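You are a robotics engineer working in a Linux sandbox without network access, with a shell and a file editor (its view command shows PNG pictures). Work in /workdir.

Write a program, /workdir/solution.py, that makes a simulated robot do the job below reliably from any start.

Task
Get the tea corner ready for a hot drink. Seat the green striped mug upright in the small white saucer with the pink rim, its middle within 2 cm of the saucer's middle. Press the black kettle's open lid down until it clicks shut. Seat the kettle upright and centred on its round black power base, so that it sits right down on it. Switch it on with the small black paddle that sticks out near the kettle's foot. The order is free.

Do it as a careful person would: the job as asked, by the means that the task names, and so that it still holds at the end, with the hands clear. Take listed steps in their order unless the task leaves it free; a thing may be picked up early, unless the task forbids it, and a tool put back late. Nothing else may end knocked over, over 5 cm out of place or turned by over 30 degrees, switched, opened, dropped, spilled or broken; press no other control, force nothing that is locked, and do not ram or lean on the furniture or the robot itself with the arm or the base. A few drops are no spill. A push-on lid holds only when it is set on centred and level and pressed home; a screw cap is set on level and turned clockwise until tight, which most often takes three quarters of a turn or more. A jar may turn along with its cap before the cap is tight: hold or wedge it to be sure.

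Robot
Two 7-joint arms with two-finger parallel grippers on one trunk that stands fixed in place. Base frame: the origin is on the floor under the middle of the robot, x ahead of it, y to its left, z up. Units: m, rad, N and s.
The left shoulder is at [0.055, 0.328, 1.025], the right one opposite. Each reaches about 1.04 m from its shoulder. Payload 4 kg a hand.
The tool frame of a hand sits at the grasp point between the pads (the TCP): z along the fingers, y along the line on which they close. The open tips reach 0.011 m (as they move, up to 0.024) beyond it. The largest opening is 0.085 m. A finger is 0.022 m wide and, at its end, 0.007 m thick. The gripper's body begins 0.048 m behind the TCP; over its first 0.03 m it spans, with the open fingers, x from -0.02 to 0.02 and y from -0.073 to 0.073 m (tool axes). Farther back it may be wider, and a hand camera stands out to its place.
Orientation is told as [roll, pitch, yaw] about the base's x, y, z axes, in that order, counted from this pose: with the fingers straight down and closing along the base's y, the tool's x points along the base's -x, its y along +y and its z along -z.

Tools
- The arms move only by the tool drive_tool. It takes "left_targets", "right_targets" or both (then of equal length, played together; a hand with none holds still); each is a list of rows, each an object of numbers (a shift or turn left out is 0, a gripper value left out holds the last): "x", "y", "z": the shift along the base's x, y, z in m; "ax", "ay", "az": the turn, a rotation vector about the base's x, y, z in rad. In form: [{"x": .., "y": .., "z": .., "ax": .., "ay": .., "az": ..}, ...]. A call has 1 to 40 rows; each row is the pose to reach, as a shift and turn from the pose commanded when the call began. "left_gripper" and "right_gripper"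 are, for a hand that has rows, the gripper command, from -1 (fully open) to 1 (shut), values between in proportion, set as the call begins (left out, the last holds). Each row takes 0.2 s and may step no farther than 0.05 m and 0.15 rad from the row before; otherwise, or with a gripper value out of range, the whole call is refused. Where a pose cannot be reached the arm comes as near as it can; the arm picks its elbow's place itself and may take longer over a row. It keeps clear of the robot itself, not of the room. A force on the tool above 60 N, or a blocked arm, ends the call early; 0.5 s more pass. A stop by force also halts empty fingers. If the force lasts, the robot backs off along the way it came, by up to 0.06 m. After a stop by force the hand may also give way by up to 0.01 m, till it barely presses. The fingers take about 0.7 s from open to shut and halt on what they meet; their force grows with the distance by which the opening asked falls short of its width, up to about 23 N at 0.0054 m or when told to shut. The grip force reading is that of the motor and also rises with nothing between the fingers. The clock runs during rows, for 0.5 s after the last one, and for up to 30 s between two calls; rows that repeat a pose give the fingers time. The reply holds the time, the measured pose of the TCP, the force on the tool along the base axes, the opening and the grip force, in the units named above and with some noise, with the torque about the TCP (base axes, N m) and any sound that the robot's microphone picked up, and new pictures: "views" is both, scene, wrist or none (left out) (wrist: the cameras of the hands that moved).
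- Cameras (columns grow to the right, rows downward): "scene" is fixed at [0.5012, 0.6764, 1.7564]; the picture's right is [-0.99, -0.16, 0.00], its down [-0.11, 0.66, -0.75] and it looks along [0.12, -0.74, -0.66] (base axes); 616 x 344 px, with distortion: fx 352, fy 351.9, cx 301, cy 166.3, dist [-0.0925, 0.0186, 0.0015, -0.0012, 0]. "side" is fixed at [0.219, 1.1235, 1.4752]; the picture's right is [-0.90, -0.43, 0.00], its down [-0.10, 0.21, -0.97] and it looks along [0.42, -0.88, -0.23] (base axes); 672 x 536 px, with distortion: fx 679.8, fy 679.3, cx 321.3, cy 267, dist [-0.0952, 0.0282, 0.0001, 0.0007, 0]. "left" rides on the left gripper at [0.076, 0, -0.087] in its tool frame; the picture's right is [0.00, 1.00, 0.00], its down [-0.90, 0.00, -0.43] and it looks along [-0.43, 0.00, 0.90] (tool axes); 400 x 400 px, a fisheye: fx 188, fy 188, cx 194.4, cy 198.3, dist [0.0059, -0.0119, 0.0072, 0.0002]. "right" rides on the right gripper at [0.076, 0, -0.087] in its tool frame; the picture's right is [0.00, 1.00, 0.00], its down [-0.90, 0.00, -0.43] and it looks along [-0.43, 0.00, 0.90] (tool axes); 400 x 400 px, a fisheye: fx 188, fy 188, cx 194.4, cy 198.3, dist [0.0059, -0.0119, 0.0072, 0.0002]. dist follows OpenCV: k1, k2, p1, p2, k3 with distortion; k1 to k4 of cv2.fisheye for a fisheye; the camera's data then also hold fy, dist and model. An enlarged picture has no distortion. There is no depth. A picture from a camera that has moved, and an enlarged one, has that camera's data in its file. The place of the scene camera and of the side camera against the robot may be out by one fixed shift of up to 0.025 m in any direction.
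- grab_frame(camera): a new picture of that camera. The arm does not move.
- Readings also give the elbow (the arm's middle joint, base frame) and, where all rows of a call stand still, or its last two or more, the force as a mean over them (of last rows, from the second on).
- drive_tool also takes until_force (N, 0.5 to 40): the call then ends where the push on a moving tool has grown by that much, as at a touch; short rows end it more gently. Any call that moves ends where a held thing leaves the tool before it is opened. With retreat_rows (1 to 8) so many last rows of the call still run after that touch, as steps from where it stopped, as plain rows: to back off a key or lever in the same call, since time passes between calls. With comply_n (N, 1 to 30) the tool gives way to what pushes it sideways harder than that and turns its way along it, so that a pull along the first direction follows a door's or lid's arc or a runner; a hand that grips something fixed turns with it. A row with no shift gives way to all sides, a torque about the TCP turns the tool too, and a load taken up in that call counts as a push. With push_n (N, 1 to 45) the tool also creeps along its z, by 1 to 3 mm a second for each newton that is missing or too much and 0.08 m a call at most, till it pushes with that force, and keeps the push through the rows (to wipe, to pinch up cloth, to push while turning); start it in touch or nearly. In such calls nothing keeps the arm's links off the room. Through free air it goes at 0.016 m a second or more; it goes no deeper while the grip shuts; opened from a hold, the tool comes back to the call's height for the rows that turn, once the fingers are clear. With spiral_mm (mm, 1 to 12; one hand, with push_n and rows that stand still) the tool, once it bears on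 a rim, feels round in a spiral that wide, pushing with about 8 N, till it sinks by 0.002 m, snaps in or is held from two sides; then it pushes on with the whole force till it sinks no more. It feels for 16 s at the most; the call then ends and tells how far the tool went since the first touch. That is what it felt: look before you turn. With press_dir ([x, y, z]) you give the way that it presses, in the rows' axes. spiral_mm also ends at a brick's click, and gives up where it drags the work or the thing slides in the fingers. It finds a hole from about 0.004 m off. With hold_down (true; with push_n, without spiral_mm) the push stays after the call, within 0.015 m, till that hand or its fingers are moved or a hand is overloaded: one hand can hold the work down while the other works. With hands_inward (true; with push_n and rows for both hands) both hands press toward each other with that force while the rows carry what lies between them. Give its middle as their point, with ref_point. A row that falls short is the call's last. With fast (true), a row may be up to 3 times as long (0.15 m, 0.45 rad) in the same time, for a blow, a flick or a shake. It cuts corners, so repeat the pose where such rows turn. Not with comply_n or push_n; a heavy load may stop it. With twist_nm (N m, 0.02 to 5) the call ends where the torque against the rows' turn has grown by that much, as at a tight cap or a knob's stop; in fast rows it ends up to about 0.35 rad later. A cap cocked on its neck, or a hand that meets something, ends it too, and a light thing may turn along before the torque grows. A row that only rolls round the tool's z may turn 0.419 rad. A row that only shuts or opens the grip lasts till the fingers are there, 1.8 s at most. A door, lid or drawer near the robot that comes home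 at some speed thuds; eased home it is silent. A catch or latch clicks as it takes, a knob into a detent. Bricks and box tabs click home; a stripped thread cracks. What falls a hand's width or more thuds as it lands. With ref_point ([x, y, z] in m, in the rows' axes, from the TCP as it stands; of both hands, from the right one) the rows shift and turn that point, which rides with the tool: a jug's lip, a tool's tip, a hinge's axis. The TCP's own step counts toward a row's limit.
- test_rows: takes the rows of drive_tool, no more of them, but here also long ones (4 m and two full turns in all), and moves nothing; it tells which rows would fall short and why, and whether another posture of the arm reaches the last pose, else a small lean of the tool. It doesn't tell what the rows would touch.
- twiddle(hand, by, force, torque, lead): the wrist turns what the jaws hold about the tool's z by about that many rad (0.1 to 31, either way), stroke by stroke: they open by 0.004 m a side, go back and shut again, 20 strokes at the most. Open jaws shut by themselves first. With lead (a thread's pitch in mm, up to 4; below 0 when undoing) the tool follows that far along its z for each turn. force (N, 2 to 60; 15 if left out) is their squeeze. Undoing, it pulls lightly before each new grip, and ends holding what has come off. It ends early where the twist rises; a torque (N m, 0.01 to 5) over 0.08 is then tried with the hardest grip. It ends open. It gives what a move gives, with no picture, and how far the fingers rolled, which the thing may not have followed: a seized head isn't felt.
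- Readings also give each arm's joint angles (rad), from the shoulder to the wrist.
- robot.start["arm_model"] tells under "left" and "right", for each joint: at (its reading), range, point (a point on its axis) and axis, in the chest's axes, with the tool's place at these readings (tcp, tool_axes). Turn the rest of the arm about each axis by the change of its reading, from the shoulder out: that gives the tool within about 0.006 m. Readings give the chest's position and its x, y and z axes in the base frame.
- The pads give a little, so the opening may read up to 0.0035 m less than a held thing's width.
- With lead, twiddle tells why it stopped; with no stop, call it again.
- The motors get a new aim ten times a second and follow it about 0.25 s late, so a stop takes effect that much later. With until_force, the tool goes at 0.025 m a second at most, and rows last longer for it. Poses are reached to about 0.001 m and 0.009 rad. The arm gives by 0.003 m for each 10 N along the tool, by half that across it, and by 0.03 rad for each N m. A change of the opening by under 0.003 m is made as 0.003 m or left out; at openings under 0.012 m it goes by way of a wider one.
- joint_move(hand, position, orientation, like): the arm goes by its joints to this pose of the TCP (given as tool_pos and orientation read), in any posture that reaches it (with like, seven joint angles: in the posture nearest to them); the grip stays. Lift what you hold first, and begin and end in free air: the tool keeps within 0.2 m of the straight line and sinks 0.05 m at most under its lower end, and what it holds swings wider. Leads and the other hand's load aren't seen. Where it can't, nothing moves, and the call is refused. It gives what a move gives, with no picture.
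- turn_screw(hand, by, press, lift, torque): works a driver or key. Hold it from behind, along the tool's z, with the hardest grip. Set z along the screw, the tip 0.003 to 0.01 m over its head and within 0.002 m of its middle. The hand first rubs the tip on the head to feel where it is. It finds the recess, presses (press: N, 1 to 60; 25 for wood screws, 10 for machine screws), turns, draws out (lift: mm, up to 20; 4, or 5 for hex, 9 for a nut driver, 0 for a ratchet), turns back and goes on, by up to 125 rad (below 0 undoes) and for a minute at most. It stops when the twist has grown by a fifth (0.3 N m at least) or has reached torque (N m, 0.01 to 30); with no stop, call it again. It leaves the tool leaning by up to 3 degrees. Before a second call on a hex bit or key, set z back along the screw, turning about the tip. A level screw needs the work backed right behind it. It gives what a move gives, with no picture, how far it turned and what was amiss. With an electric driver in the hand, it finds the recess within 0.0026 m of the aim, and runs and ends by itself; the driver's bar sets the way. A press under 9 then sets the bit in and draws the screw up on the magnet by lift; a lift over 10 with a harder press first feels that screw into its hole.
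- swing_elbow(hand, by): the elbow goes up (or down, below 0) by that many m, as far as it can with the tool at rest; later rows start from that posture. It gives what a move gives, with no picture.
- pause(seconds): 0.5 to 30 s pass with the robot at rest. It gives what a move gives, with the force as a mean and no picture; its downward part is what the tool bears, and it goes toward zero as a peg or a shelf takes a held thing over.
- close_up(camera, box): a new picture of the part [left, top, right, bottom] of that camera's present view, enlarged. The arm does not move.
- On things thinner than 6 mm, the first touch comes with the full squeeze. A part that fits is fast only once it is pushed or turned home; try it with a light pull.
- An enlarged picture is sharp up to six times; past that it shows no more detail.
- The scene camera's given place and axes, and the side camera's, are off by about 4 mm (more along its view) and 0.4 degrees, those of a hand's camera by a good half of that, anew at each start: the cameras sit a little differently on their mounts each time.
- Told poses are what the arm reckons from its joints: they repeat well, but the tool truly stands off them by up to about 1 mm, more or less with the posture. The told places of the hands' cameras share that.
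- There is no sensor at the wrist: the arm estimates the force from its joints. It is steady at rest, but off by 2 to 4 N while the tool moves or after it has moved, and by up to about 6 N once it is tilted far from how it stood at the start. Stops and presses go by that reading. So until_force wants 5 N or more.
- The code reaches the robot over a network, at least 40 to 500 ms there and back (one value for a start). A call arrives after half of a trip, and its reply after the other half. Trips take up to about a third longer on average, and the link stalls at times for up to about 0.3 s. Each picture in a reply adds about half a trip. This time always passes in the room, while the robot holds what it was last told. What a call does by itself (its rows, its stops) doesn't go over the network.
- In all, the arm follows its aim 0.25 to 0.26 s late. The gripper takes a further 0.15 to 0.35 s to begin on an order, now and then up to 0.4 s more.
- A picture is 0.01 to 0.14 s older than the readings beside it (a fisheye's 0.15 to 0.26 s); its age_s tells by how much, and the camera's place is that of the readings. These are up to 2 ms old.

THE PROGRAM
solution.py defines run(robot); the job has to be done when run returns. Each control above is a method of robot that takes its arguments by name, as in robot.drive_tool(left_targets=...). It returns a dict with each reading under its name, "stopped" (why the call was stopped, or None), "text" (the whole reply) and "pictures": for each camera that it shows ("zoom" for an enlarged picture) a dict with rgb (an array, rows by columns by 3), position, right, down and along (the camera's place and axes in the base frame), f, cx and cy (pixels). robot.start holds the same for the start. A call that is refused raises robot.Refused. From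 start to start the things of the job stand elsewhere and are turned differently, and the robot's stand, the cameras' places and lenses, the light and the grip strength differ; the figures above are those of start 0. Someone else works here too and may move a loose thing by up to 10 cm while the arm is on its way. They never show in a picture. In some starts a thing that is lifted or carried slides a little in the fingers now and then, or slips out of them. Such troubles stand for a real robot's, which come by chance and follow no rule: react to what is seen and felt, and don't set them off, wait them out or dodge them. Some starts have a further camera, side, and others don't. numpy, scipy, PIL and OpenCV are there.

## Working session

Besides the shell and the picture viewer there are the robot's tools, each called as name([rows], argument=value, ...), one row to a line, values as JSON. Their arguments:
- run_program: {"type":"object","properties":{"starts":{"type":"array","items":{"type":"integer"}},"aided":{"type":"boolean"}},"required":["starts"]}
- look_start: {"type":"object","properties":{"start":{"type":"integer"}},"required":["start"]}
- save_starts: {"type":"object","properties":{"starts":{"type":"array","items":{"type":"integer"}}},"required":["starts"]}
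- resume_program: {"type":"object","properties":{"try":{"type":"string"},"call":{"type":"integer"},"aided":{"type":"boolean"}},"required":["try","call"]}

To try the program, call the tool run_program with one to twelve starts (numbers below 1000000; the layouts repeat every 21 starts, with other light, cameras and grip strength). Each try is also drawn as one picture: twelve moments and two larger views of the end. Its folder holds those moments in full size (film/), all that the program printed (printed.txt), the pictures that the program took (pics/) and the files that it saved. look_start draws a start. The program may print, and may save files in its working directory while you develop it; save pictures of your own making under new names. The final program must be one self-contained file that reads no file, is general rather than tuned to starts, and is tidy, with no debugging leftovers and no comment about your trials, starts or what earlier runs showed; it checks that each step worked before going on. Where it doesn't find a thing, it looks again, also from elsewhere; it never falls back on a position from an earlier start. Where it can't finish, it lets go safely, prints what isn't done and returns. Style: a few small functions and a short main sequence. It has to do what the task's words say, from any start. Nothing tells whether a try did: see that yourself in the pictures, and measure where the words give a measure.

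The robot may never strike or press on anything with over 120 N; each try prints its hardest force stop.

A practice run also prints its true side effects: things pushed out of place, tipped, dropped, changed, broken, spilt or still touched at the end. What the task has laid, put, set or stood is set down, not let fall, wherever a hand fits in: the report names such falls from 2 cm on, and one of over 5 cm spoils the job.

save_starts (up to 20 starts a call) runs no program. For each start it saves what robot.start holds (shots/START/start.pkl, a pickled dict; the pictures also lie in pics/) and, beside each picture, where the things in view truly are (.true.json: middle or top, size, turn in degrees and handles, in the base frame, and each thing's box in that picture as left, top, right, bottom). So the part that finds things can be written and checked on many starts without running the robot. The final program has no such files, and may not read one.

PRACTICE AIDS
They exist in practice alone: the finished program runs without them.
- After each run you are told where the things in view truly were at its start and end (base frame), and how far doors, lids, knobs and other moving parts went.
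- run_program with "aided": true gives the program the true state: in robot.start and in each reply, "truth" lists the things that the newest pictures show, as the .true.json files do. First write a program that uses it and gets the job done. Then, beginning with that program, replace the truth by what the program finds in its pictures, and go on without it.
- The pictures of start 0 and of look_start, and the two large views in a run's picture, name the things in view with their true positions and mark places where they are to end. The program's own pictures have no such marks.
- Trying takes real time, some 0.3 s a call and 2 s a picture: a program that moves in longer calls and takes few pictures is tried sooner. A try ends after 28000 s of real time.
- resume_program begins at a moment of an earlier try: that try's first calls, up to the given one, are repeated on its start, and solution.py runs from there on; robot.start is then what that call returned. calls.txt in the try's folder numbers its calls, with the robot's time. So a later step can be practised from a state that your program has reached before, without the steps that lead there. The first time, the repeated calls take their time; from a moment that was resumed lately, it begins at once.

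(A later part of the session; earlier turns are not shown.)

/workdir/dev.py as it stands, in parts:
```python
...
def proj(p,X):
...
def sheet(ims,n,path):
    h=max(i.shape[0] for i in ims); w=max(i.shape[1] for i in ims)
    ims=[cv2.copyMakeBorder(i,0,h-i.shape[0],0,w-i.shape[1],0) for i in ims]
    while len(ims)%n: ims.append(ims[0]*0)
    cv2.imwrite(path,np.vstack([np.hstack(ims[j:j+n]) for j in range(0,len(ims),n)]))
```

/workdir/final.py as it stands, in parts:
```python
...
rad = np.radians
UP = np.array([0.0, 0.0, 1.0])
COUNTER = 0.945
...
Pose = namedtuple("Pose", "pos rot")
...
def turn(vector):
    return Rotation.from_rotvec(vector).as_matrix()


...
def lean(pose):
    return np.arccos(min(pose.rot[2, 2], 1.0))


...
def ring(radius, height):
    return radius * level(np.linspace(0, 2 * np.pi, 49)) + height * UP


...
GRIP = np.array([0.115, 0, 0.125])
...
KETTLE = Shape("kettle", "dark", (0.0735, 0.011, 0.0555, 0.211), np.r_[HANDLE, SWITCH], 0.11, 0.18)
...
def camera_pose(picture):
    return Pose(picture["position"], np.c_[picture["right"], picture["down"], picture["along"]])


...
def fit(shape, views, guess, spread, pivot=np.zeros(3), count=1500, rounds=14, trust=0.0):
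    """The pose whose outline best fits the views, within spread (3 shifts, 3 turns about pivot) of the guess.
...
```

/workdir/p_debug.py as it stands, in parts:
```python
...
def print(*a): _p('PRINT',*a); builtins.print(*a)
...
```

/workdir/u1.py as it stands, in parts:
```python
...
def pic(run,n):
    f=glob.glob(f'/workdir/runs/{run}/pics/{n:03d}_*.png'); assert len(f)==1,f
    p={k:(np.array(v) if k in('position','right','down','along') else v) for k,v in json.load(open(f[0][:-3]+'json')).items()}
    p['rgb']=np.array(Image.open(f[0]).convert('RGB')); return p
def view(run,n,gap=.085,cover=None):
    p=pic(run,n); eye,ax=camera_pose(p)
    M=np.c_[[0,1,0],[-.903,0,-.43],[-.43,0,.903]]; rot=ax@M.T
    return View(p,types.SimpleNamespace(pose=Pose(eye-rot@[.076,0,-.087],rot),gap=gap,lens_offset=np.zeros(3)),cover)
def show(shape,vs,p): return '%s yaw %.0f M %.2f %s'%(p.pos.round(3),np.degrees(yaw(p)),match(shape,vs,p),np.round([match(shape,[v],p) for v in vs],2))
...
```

View /workdir/v/a.png

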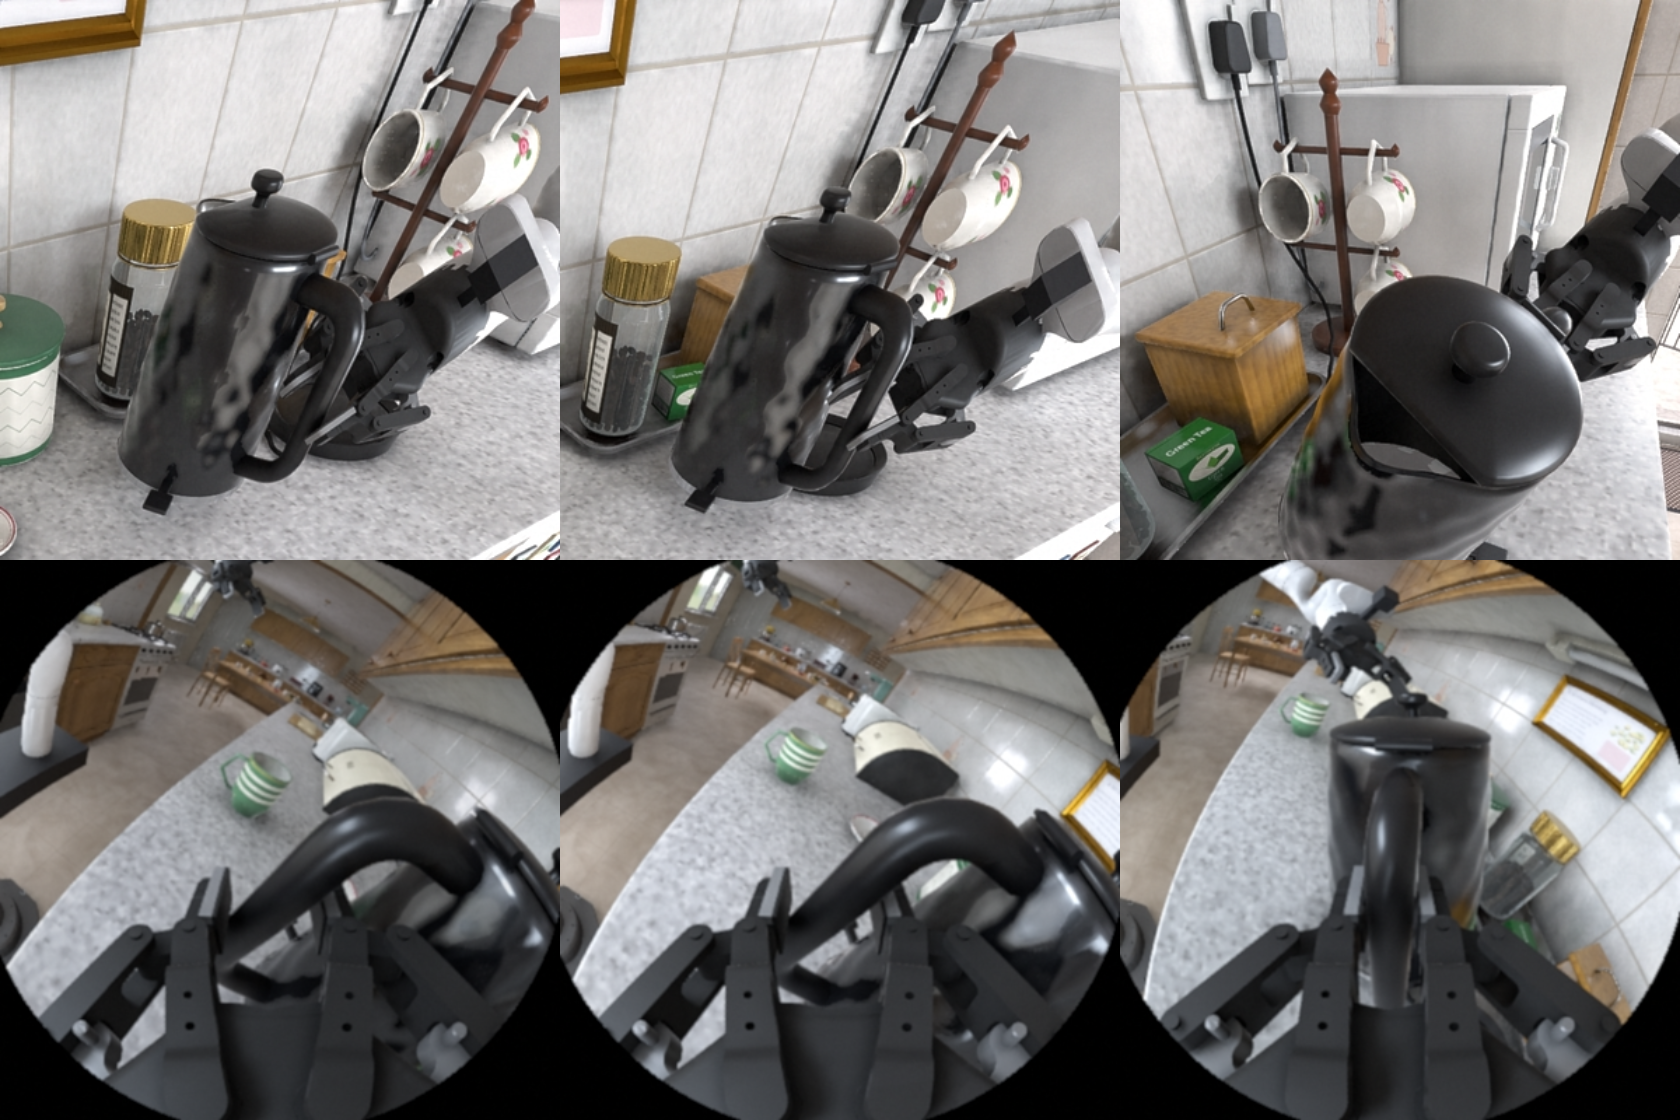

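```bash
cd /workdir && python3 - <<'EOF'
from u1 import *
r='027_start128'
ims=[]
for n in(87,97,106,125,126):
    p=pic(r,n); im=bgr(p,.7,4)
    for c,col in(((.814,-.31),(0,255,0)),((.836,-.369),(0,0,255))):
        for u in proj(p,ring(.085,COUNTER+.01)+[*c,0])*4+1.5: cv2.circle(im,tuple(u.astype(int).tolist()),1,col,-1)
    u=(proj(p,np.array([.8,-.3,1.03]))*4).astype(int); ims.append(im[max(u[1]-280,0):,max(u[0]-280,0):][:560,:560])
ims.append(cv2.resize(pic(r,123)['rgb'][...,::-1],(560,560)))
sheet(ims,3,'v/a.png')
# pose of the kettle in the hand before the swing
for a,b,k in((73,74,([.80,-.016,.987],-175)),(77,78,([.806,-.11,.987],175))):
    vs=[view(r,a),view(r,b,gap=.039)]; p=pic(r,b); eye,ax=camera_pose(p); M=np.c_[[0,1,0],[-.903,0,-.43],[-.43,0,.903]]; rot=ax@M.T; tcp=eye-rot@[.076,0,-.087]
    R=turn(UP*rad(k[1])); g=Pose(tcp-R@GRIP,R)
    for i in range(3):
        q=fit(KETTLE,vs,g,[0.004,0.01,0.04,0.03,0.15,0.08],GRIP,3000,trust=.1); print(a,tcp.round(3),show(KETTLE,vs,q),np.degrees(lean(q)).round(1))
EOF
```

```text
73 [ 0.68  -0.028  1.112] [ 0.802 -0.021  0.996] yaw -176 M 0.32 [0.51 0.25] 4.1
73 [ 0.68  -0.028  1.112] [ 0.802 -0.02   0.995] yaw -176 M 0.33 [0.51 0.26] 3.9
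73 [ 0.68  -0.028  1.112] [ 0.801 -0.018  0.996] yaw -175 M 0.33 [0.51 0.25] 3.9
77 [ 0.684 -0.112  1.113] [ 0.805 -0.123  0.994] yaw 175 M 0.31 [0.49 0.25] 3.3
77 [ 0.684 -0.112  1.113] [ 0.805 -0.121  0.994] yaw 175 M 0.32 [0.5  0.27] 3.3
77 [ 0.684 -0.112  1.113] [ 0.805 -0.123  0.994] yaw 175 M 0.31 [0.5  0.25] 3.2
```

View /workdir/v/a.png

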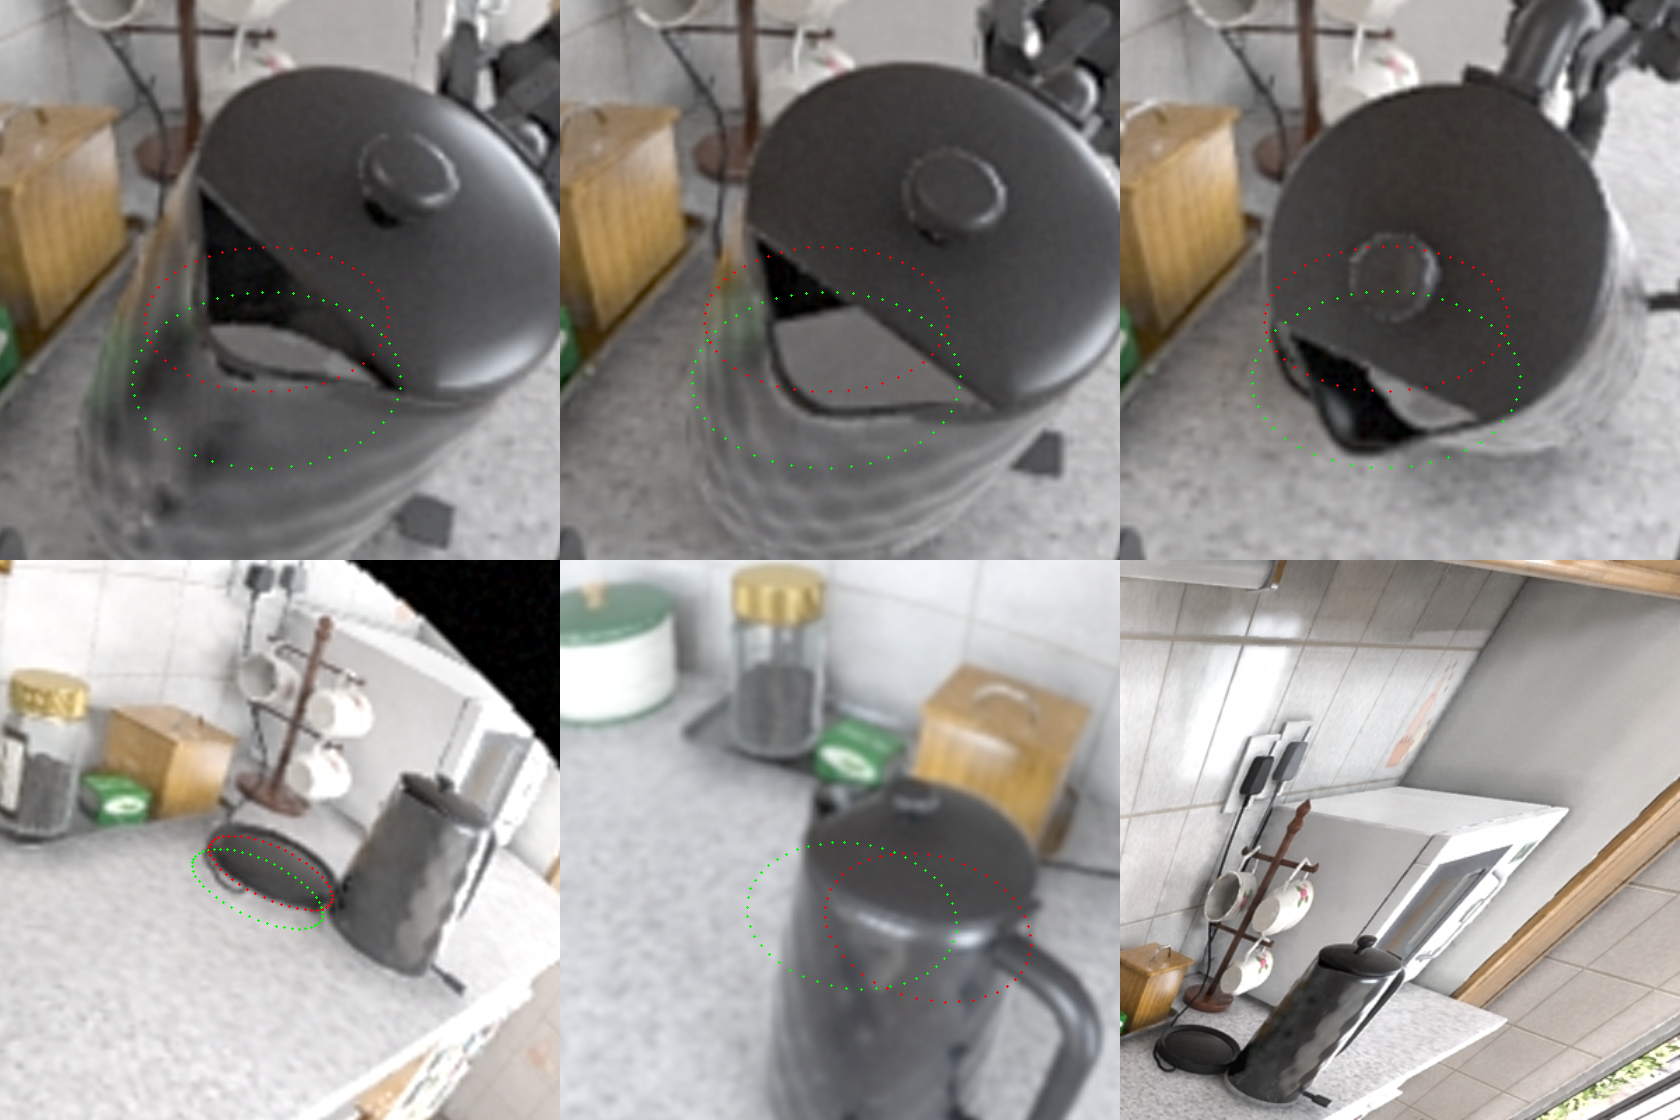

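```bash
cd /workdir && cat p_head.py p_vision.py
```

```text
"""Get the tea corner ready: shut the kettle, seat it, switch it on, and put the mug in its saucer."""
from collections import Counter, namedtuple
from contextlib import suppress

import cv2
import numpy as np
from scipy.ndimage import map_coordinates
from scipy.optimize import least_squares
from scipy.spatial.transform import Rotation

rad = np.radians
UP = np.array([0.0, 0.0, 1.0])
COUNTER = 0.945
RANDOM = np.random.default_rng(0)

Pose = namedtuple("Pose", "pos rot")


class Trouble(Exception):
    """A step could not be carried out."""


# ---------------------------------------------------------------- geometry

def level(angle):
    return np.stack([np.cos(angle), np.sin(angle), np.zeros_like(angle)], -1)


def heading(vector):
    return np.arctan2(vector[..., 1], vector[..., 0])


def wrap(angle):
    return (angle + np.pi) % (2 * np.pi) - np.pi


def turn(vector):
    return Rotation.from_rotvec(vector).as_matrix()


def turn_between(start, end):
    return Rotation.from_matrix(end @ start.T).as_rotvec()


def facing(azimuth, tilt):
    """Tool axes with the fingers pointing along azimuth, tilted down, and the camera on top."""
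    z = level(azimuth) * np.cos(tilt) - UP * np.sin(tilt)
    x = level(azimuth) * np.sin(tilt) + UP * np.cos(tilt)
    return np.c_[x, np.cross(z, x), z]


def place(pose, point):
    return pose.pos + pose.rot @ point


def between(start, end, share):
    return Pose(start.pos + share * (end.pos - start.pos), turn(share * turn_between(start.rot, end.rot)) @ start.rot)


def riding(pose, start, end):
    """Where the pose gets to as it rides along with something that goes from start to end."""
    swing = end.rot @ start.rot.T
    return Pose(end.pos + swing @ (pose.pos - start.pos), swing @ pose.rot)


def upright(pose, height, angle):
    """Above the pose at a height over the counter, and turned to the angle."""
    return Pose(np.r_[pose.pos[:2], COUNTER + height], turn(UP * angle))


def yaw(pose):
    return heading(pose.rot[:, 0])


def lean(pose):
    return np.arccos(min(pose.rot[2, 2], 1.0))


def apart(a, b):
    return np.linalg.norm((a.pos - b.pos)[:2])


# ---------------------------------------------------------------- shapes of the things
# Each thing's frame has its origin under the middle of its foot, and x toward its handle.
# An edge is a row of: point, tangent, outward hint, radius, and how deep the thing is behind it.

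def edges(corners, radius=None, spacing=0.012):
    """The two sides of a rod along the corners or, without a radius, the border of a plate."""
    corners = np.asarray(corners, float)
    run = np.r_[0, np.cumsum(np.linalg.norm(np.diff(corners, axis=0), axis=1))]
    marks = np.linspace(0, run[-1], round(run[-1] / spacing) + 1)
    path = np.array([np.interp(marks, run, axis) for axis in corners.T]).T
    points, tangents = (path[1:] + path[:-1]) / 2, np.diff(path, axis=0) / marks[1]
    ones = np.ones((len(points), 1))
    if radius is None:
        return np.c_[points, tangents, points - points.mean(0), 0 * ones, ones]
    return np.vstack([np.c_[points, way * tangents, 0 * points, radius * ones, radius * ones] for way in (1, -1)])


def ring(radius, height):
    return radius * level(np.linspace(0, 2 * np.pi, 49)) + height * UP


def cone_edges(eyes, r0, z0, r1, z1, count=14):
    """The outline of an upright, cut-off cone, as seen from each of the eyes."""
    slope = (r1 - r0) / (z1 - z0)
    front, eye_height = heading(eyes)[:, None], eyes[:, 2:]
    half = np.arccos(np.clip((r0 + slope * (eye_height - z0)) / np.hypot(eyes[:, :1], eyes[:, 1:2]), -1, 1))
    arc = np.linspace(-0.95, 0.95, count)
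    rise = np.linspace(0.04, 0.96, int((z1 - z0) / 0.01))
    top = np.where(eye_height > z1, front + np.pi + arc * (np.pi - half), front + arc * half)
    out = level(np.hstack([front + arc * half, top, front - half + 0 * rise, front + half + 0 * rise]))
    share = np.r_[0 * arc, 0 * arc + 1, rise, rise][:, None]
    points = out * (r0 + share * (r1 - r0)) + UP * (z0 + share * (z1 - z0))
    tangents = np.where(share % 1 == 0, np.cross(UP, out) * np.where(share, 1, half[..., None] / 2), UP + slope * out)
    ones = np.ones_like(points[..., :1])
    return np.concatenate([points, tangents, points - UP * (z0 + z1) / 2, 0 * ones, ones], -1)


def behind_cone(points, rays, r0, z0, r1, z1):
    """Which points are hidden by an upright cone, given the rays from the eye to them."""
    rays = rays / np.linalg.norm(rays[..., :2], axis=-1, keepdims=True)
    past_axis = (points * rays)[..., :2].sum(-1)
    chord = min(r0, r1) ** 2 - (points[..., :2] ** 2).sum(-1) + past_axis ** 2
    past_wall = past_axis - np.sqrt(np.abs(chord))
    return (chord > 0) & (past_wall > 0.015) & (points[..., 2] - past_wall * rays[..., 2] < z1)


def on_lid(points, opening):
    """Points of the shut lid, swung open about its hinge."""
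    return HINGE + (np.asarray(points) - HINGE) @ turn([0, opening, 0]).T


Shape = namedtuple("Shape", "name cue cone edges middle size")

HINGE = np.array([0.059, 0, 0.209])
LID_OPEN = rad(82)
KNOB = np.array([-0.012, 0, 0.239])
GRIP = np.array([0.115, 0, 0.125])
PADDLE = turn(UP * rad(-60))

HANDLE = edges([[0.071, 0, 0.1885], [0.0925, 0, 0.189], [0.105, 0, 0.182], [0.1105, 0, 0.173], [0.1125, 0, 0.162],
                [0.1185, 0, 0.075], [0.1155, 0, 0.062], [0.1045, 0, 0.0505], [0.081, 0, 0.043]], 0.0098)
SWITCH = edges(np.array([[0.097, -0.013, 0.022], [0.1225, -0.013, 0.022], [0.1225, 0.013, 0.022],
                         [0.097, 0.013, 0.022]]) @ PADDLE.T, spacing=0.004)
LID = edges(on_lid(np.maximum(ring(0.058, 0.209), [-0.041, -1, 0]), LID_OPEN))

OPEN_KETTLE = Shape("kettle", "dark", (0.0735, 0.011, 0.056, 0.206), np.r_[HANDLE, SWITCH, LID], 0.16, 0.2)
KETTLE = Shape("kettle", "dark", (0.0735, 0.011, 0.0555, 0.211), np.r_[HANDLE, SWITCH], 0.11, 0.18)
BASE = Shape("power base", "dark", (0.085, 0.001, 0.085, 0.026), np.zeros((0, 11)), 0.01, 0.12)
TAUT_CORD = Shape("cord", "dark", None, edges([[0.09, 0, 0.107], [0.46, 0, 0.28]], 0.003), 0.065, 0.4)
MUG = Shape("mug", "green", (0.032, 0.011, 0.041, 0.096),
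            np.r_[edges(ring(0.039, 0.094), 0.0015),
                  edges([[0.045, 0, 0.082], [0.066, 0, 0.083], [0.075, 0, 0.068], [0.068, 0, 0.042],
                         [0.045, 0, 0.024]], 0.003, 0.008)], 0.05, 0.11)
HELD_MUG = Shape("mug", "green or dark", None, np.r_[edges(ring(0.0385, 0.094), 0.001, 0.008),
                                                       edges(ring(0.0308, 0.048), spacing=0.008)], 0.05, 0.11)
SAUCER = Shape("saucer", "pink", None, edges(ring(0.0495, 0.021), 0.001), 0.02, 0.09)


# ---------------------------------------------------------------- seeing

GLIMPSED, SEEN, SURELY_SEEN = 0.33, 0.45, 0.6
FINGER_HOLES = np.array([[0.0195, way * y, z] for way in (1, -1) for y, z in ((0.0296, -0.0579), (0.0240, -0.0645))])


def project(picture, rays):
    """Columns and rows of rays given in the camera's axes."""
    x, y, z = np.moveaxis(rays, -1, 0)
    scale = 1 / np.maximum(z, 1e-3)
    if "dist" in picture:
        aside = np.hypot(x, y) + 1e-9
        angle = np.arctan2(aside, z)
        scale = angle * np.polyval([*picture["dist"][::-1], 1], angle ** 2) / aside
    return (np.float32(picture["cx"] + picture["f"] * x * scale),
            np.float32(picture["cy"] + picture.get("fy", picture["f"]) * y * scale))


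def camera_pose(picture):
    return Pose(picture["position"], np.c_[picture["right"], picture["down"], picture["along"]])


def lens_offset(picture, tool):
    """How far a hand's camera sits off its told place (tool axes), going by the holes in the open fingers."""
    grey = cv2.GaussianBlur(picture["rgb"].mean(2), (0, 0), 1)
    holes = cv2.GaussianBlur(1 - grey / (cv2.morphologyEx(grey, cv2.MORPH_CLOSE, np.ones((9, 9))) + 1), (0, 0), 1)
    eye, axes = camera_pose(picture)
    offsets = 0.0004 * (np.indices((61, 61, 61)).reshape(3, -1).T - 30)
    columns, rows = project(picture, ((FINGER_HOLES - offsets[:, None]) @ tool.rot.T + tool.pos - eye) @ axes)
    return offsets[map_coordinates(holes, [rows, columns], order=1).prod(1).argmax()]


class View:
    """A picture of a hand's camera, without that hand's fingers and without another thing, the cover."""

    def __init__(self, picture, hand, cover=None):
        self.picture, (told, self.axes) = picture, camera_pose(picture)
        self.eye = told + hand.pose.rot @ hand.lens_offset
        rgb = picture["rgb"].astype(np.float32)
        usable = self.clear_of_fingers(hand) & (self.clear_of(*cover) if cover else True)
        grey = rgb.mean(2)
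        usual = np.percentile(grey[usable] if usable.any() else grey, 60) + 1
        green = (rgb[..., 1] - rgb[..., 0]) / (grey + 0.3 * usual)
        dark = -np.minimum(grey / usual, 1) / 0.3
        cues = {"dark": dark, "green": green / 0.07, "pink": -green / 0.04, "green or dark": green / 0.07 + dark}
        self.cues = {name: np.float32(np.where(usable, cue, np.nan)) for name, cue in cues.items()}

    def clear_of_fingers(self, hand):
        rows, columns = np.indices(self.picture["rgb"].shape[:2])
        flat = np.stack([columns - self.picture["cx"], rows - self.picture["cy"]], -1) / self.picture["f"]
        off = np.linalg.norm(flat, axis=-1) + 1e-9
        angle = off if "dist" in self.picture else np.arctan(off)
        rays = np.dstack([flat, off / np.tan(angle)]) @ self.axes.T @ hand.pose.rot
        clear = angle < 1.06
        for below_camera in (0.063, 0.076, 0.089):
            way = below_camera / np.maximum(-rays[..., 0], 1e-6)
            behind_tips, aside = 0.114 - 0.15 * hand.gap - way * rays[..., 2], abs(way * rays[..., 1]) - hand.gap / 2
            finger = (behind_tips > 0) & (aside > -0.003 - np.maximum(behind_tips - 0.035, 0) * 0.5)
            clear &= ~(finger & (aside < 0.014 + 0.9 * behind_tips) | (behind_tips > 0.06))
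        return clear

    def clear_of(self, shape, pose):
        r0, z0, r1, z1 = shape.cone
        body = np.r_[ring(r0 + 0.004, z0 - 0.005), ring(r1 + 0.004, z1)] @ pose.rot.T + pose.pos
        hull = cv2.convexHull(np.int32(project(self.picture, (body - self.eye) @ self.axes)).T.clip(-9999, 9999))
        return cv2.fillConvexPoly(np.ones(self.picture["rgb"].shape[:2], np.uint8), hull, 0) > 0

    def contrasts(self, shape, pos, rot, width):
        """For each pose and edge: how much more of the shape's cue lies inside than width (m) outside."""
        eyes = np.einsum("ni,nij->nj", self.eye - pos, rot)
        rows = np.broadcast_to(shape.edges, (len(pos), *shape.edges.shape))
        if shape.cone:
            rows = np.concatenate([cone_edges(eyes, *shape.cone), rows], 1)
        rays, radius, depth = rows[..., :3] - eyes[:, None], rows[..., 9:10], rows[..., 10:]
        normals, distance = np.cross(rows[..., 3:6], rays), np.linalg.norm(rays, axis=-1, keepdims=True)
        breadth = np.linalg.norm(normals, axis=-1, keepdims=True) + 1e-12
        normals /= breadth
        normals[(normals * rows[..., 6:9]).sum(-1) < 0] *= -1
        pixel = distance / self.picture["f"]
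        reach = np.maximum(width, 1.2 * pixel)
        blur = np.mean(reach / pixel) / 2
        cue = cv2.GaussianBlur(self.cues[shape.cue], (2 * int(blur + 1) + 1,) * 2, blur)
        to_camera = rot.swapaxes(1, 2) @ self.axes
        inside, outside = (cv2.remap(cue, *project(self.picture, (rays + shift * normals) @ to_camera),
                                     cv2.INTER_LINEAR, borderValue=np.nan)
                           for shift in (radius - np.minimum(reach, depth), radius + reach))
        hidden = (breadth < 0.35 * distance)[..., 0]
        if shape.cone:
            hidden |= behind_cone(rows[..., :3], rays, *shape.cone)
        return np.where(hidden, np.nan, np.maximum(np.tanh(inside - outside), -0.2))


def score(shape, views, near, pos, rot, width=0.002):
    """How well the outline fits at each of some poses near a place. Close views count most."""
    return sum(np.nansum(view.contrasts(shape, pos.reshape(-1, 3), rot.reshape(-1, 3, 3), width), 1)
               / np.linalg.norm(view.eye - near) ** 2 for view in views)


def match(shape, views, pose):
    """How well the outline shows at this pose, from 0 to 1."""
    seen = np.array([view.contrasts(shape, pose.pos[None], pose.rot[None], 0.004)[0] for view in views])
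    counts = np.isfinite(seen).sum(1)
    weights = counts / [np.linalg.norm(view.eye - pose.pos) ** 2 for view in views] + 1e-9
    return np.average(np.nansum(seen, 1) / np.maximum(counts, 0.6 * seen.shape[1]), weights=weights)


def fit(shape, views, guess, spread, pivot=np.zeros(3), count=1500, rounds=14, trust=0.0):
    """The pose whose outline best fits the views, within spread (3 shifts, 3 turns about pivot) of the guess.

    A pose at the end of one spread loses the share `trust` of its score.
    """
    def poses(changes):
        rot = guess.rot @ turn(changes[:, 3:])
        return guess.pos + (pivot + changes[:, :3]) @ guess.rot.T - rot @ pivot, rot

    spread = np.array(spread, float)
    changes = spread * RANDOM.uniform(-1, 1, (count, 6))
    for step in 0.75 ** np.arange(rounds):
        belief = np.exp(-trust * ((changes / (spread + 1e-9)) ** 2).sum(1))
        best = changes[np.argsort(-belief * score(shape, views, guess.pos, *poses(changes), 0.01 * step))[:15]]
        jitter = step * np.minimum(spread / 2, [0.012] * 3 + [0.06, 0.06, 0.15]) * RANDOM.normal(size=(180, 6))
        changes = np.r_[best, np.clip(np.repeat(best, 12, 0) + jitter, -spread, spread)]
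    return Pose(*(part[0] for part in poses(best)))


def locate(shape, views, near, reach, count=8000):
    """The best upright pose within reach (x and y) of a place."""
    pose = fit(shape, views, Pose(near, np.eye(3)), [*reach, 0, 0, 0, np.pi], count=count, rounds=8)
    pose = fit(shape, views, pose, [0.01, 0.01, 0, 0, 0, np.pi], rounds=6)
    return fit(shape, views, pose, [0.015, 0.015, 0, 0, 0, 0.2], count=300)


def tipped(shape, views, pose):
    """The leaning pose close to an upright one if that fits clearly better, or else the upright one."""
    leaning = fit(shape, views, pose, [0.03, 0.03, 0.015, 0.4, 0.4, 0.3], shape.middle * UP, 6000, 16, trust=0.1)
    return leaning if score(shape, views, pose.pos, *leaning) > 1.15 * score(shape, views, pose.pos, *pose) else pose
```

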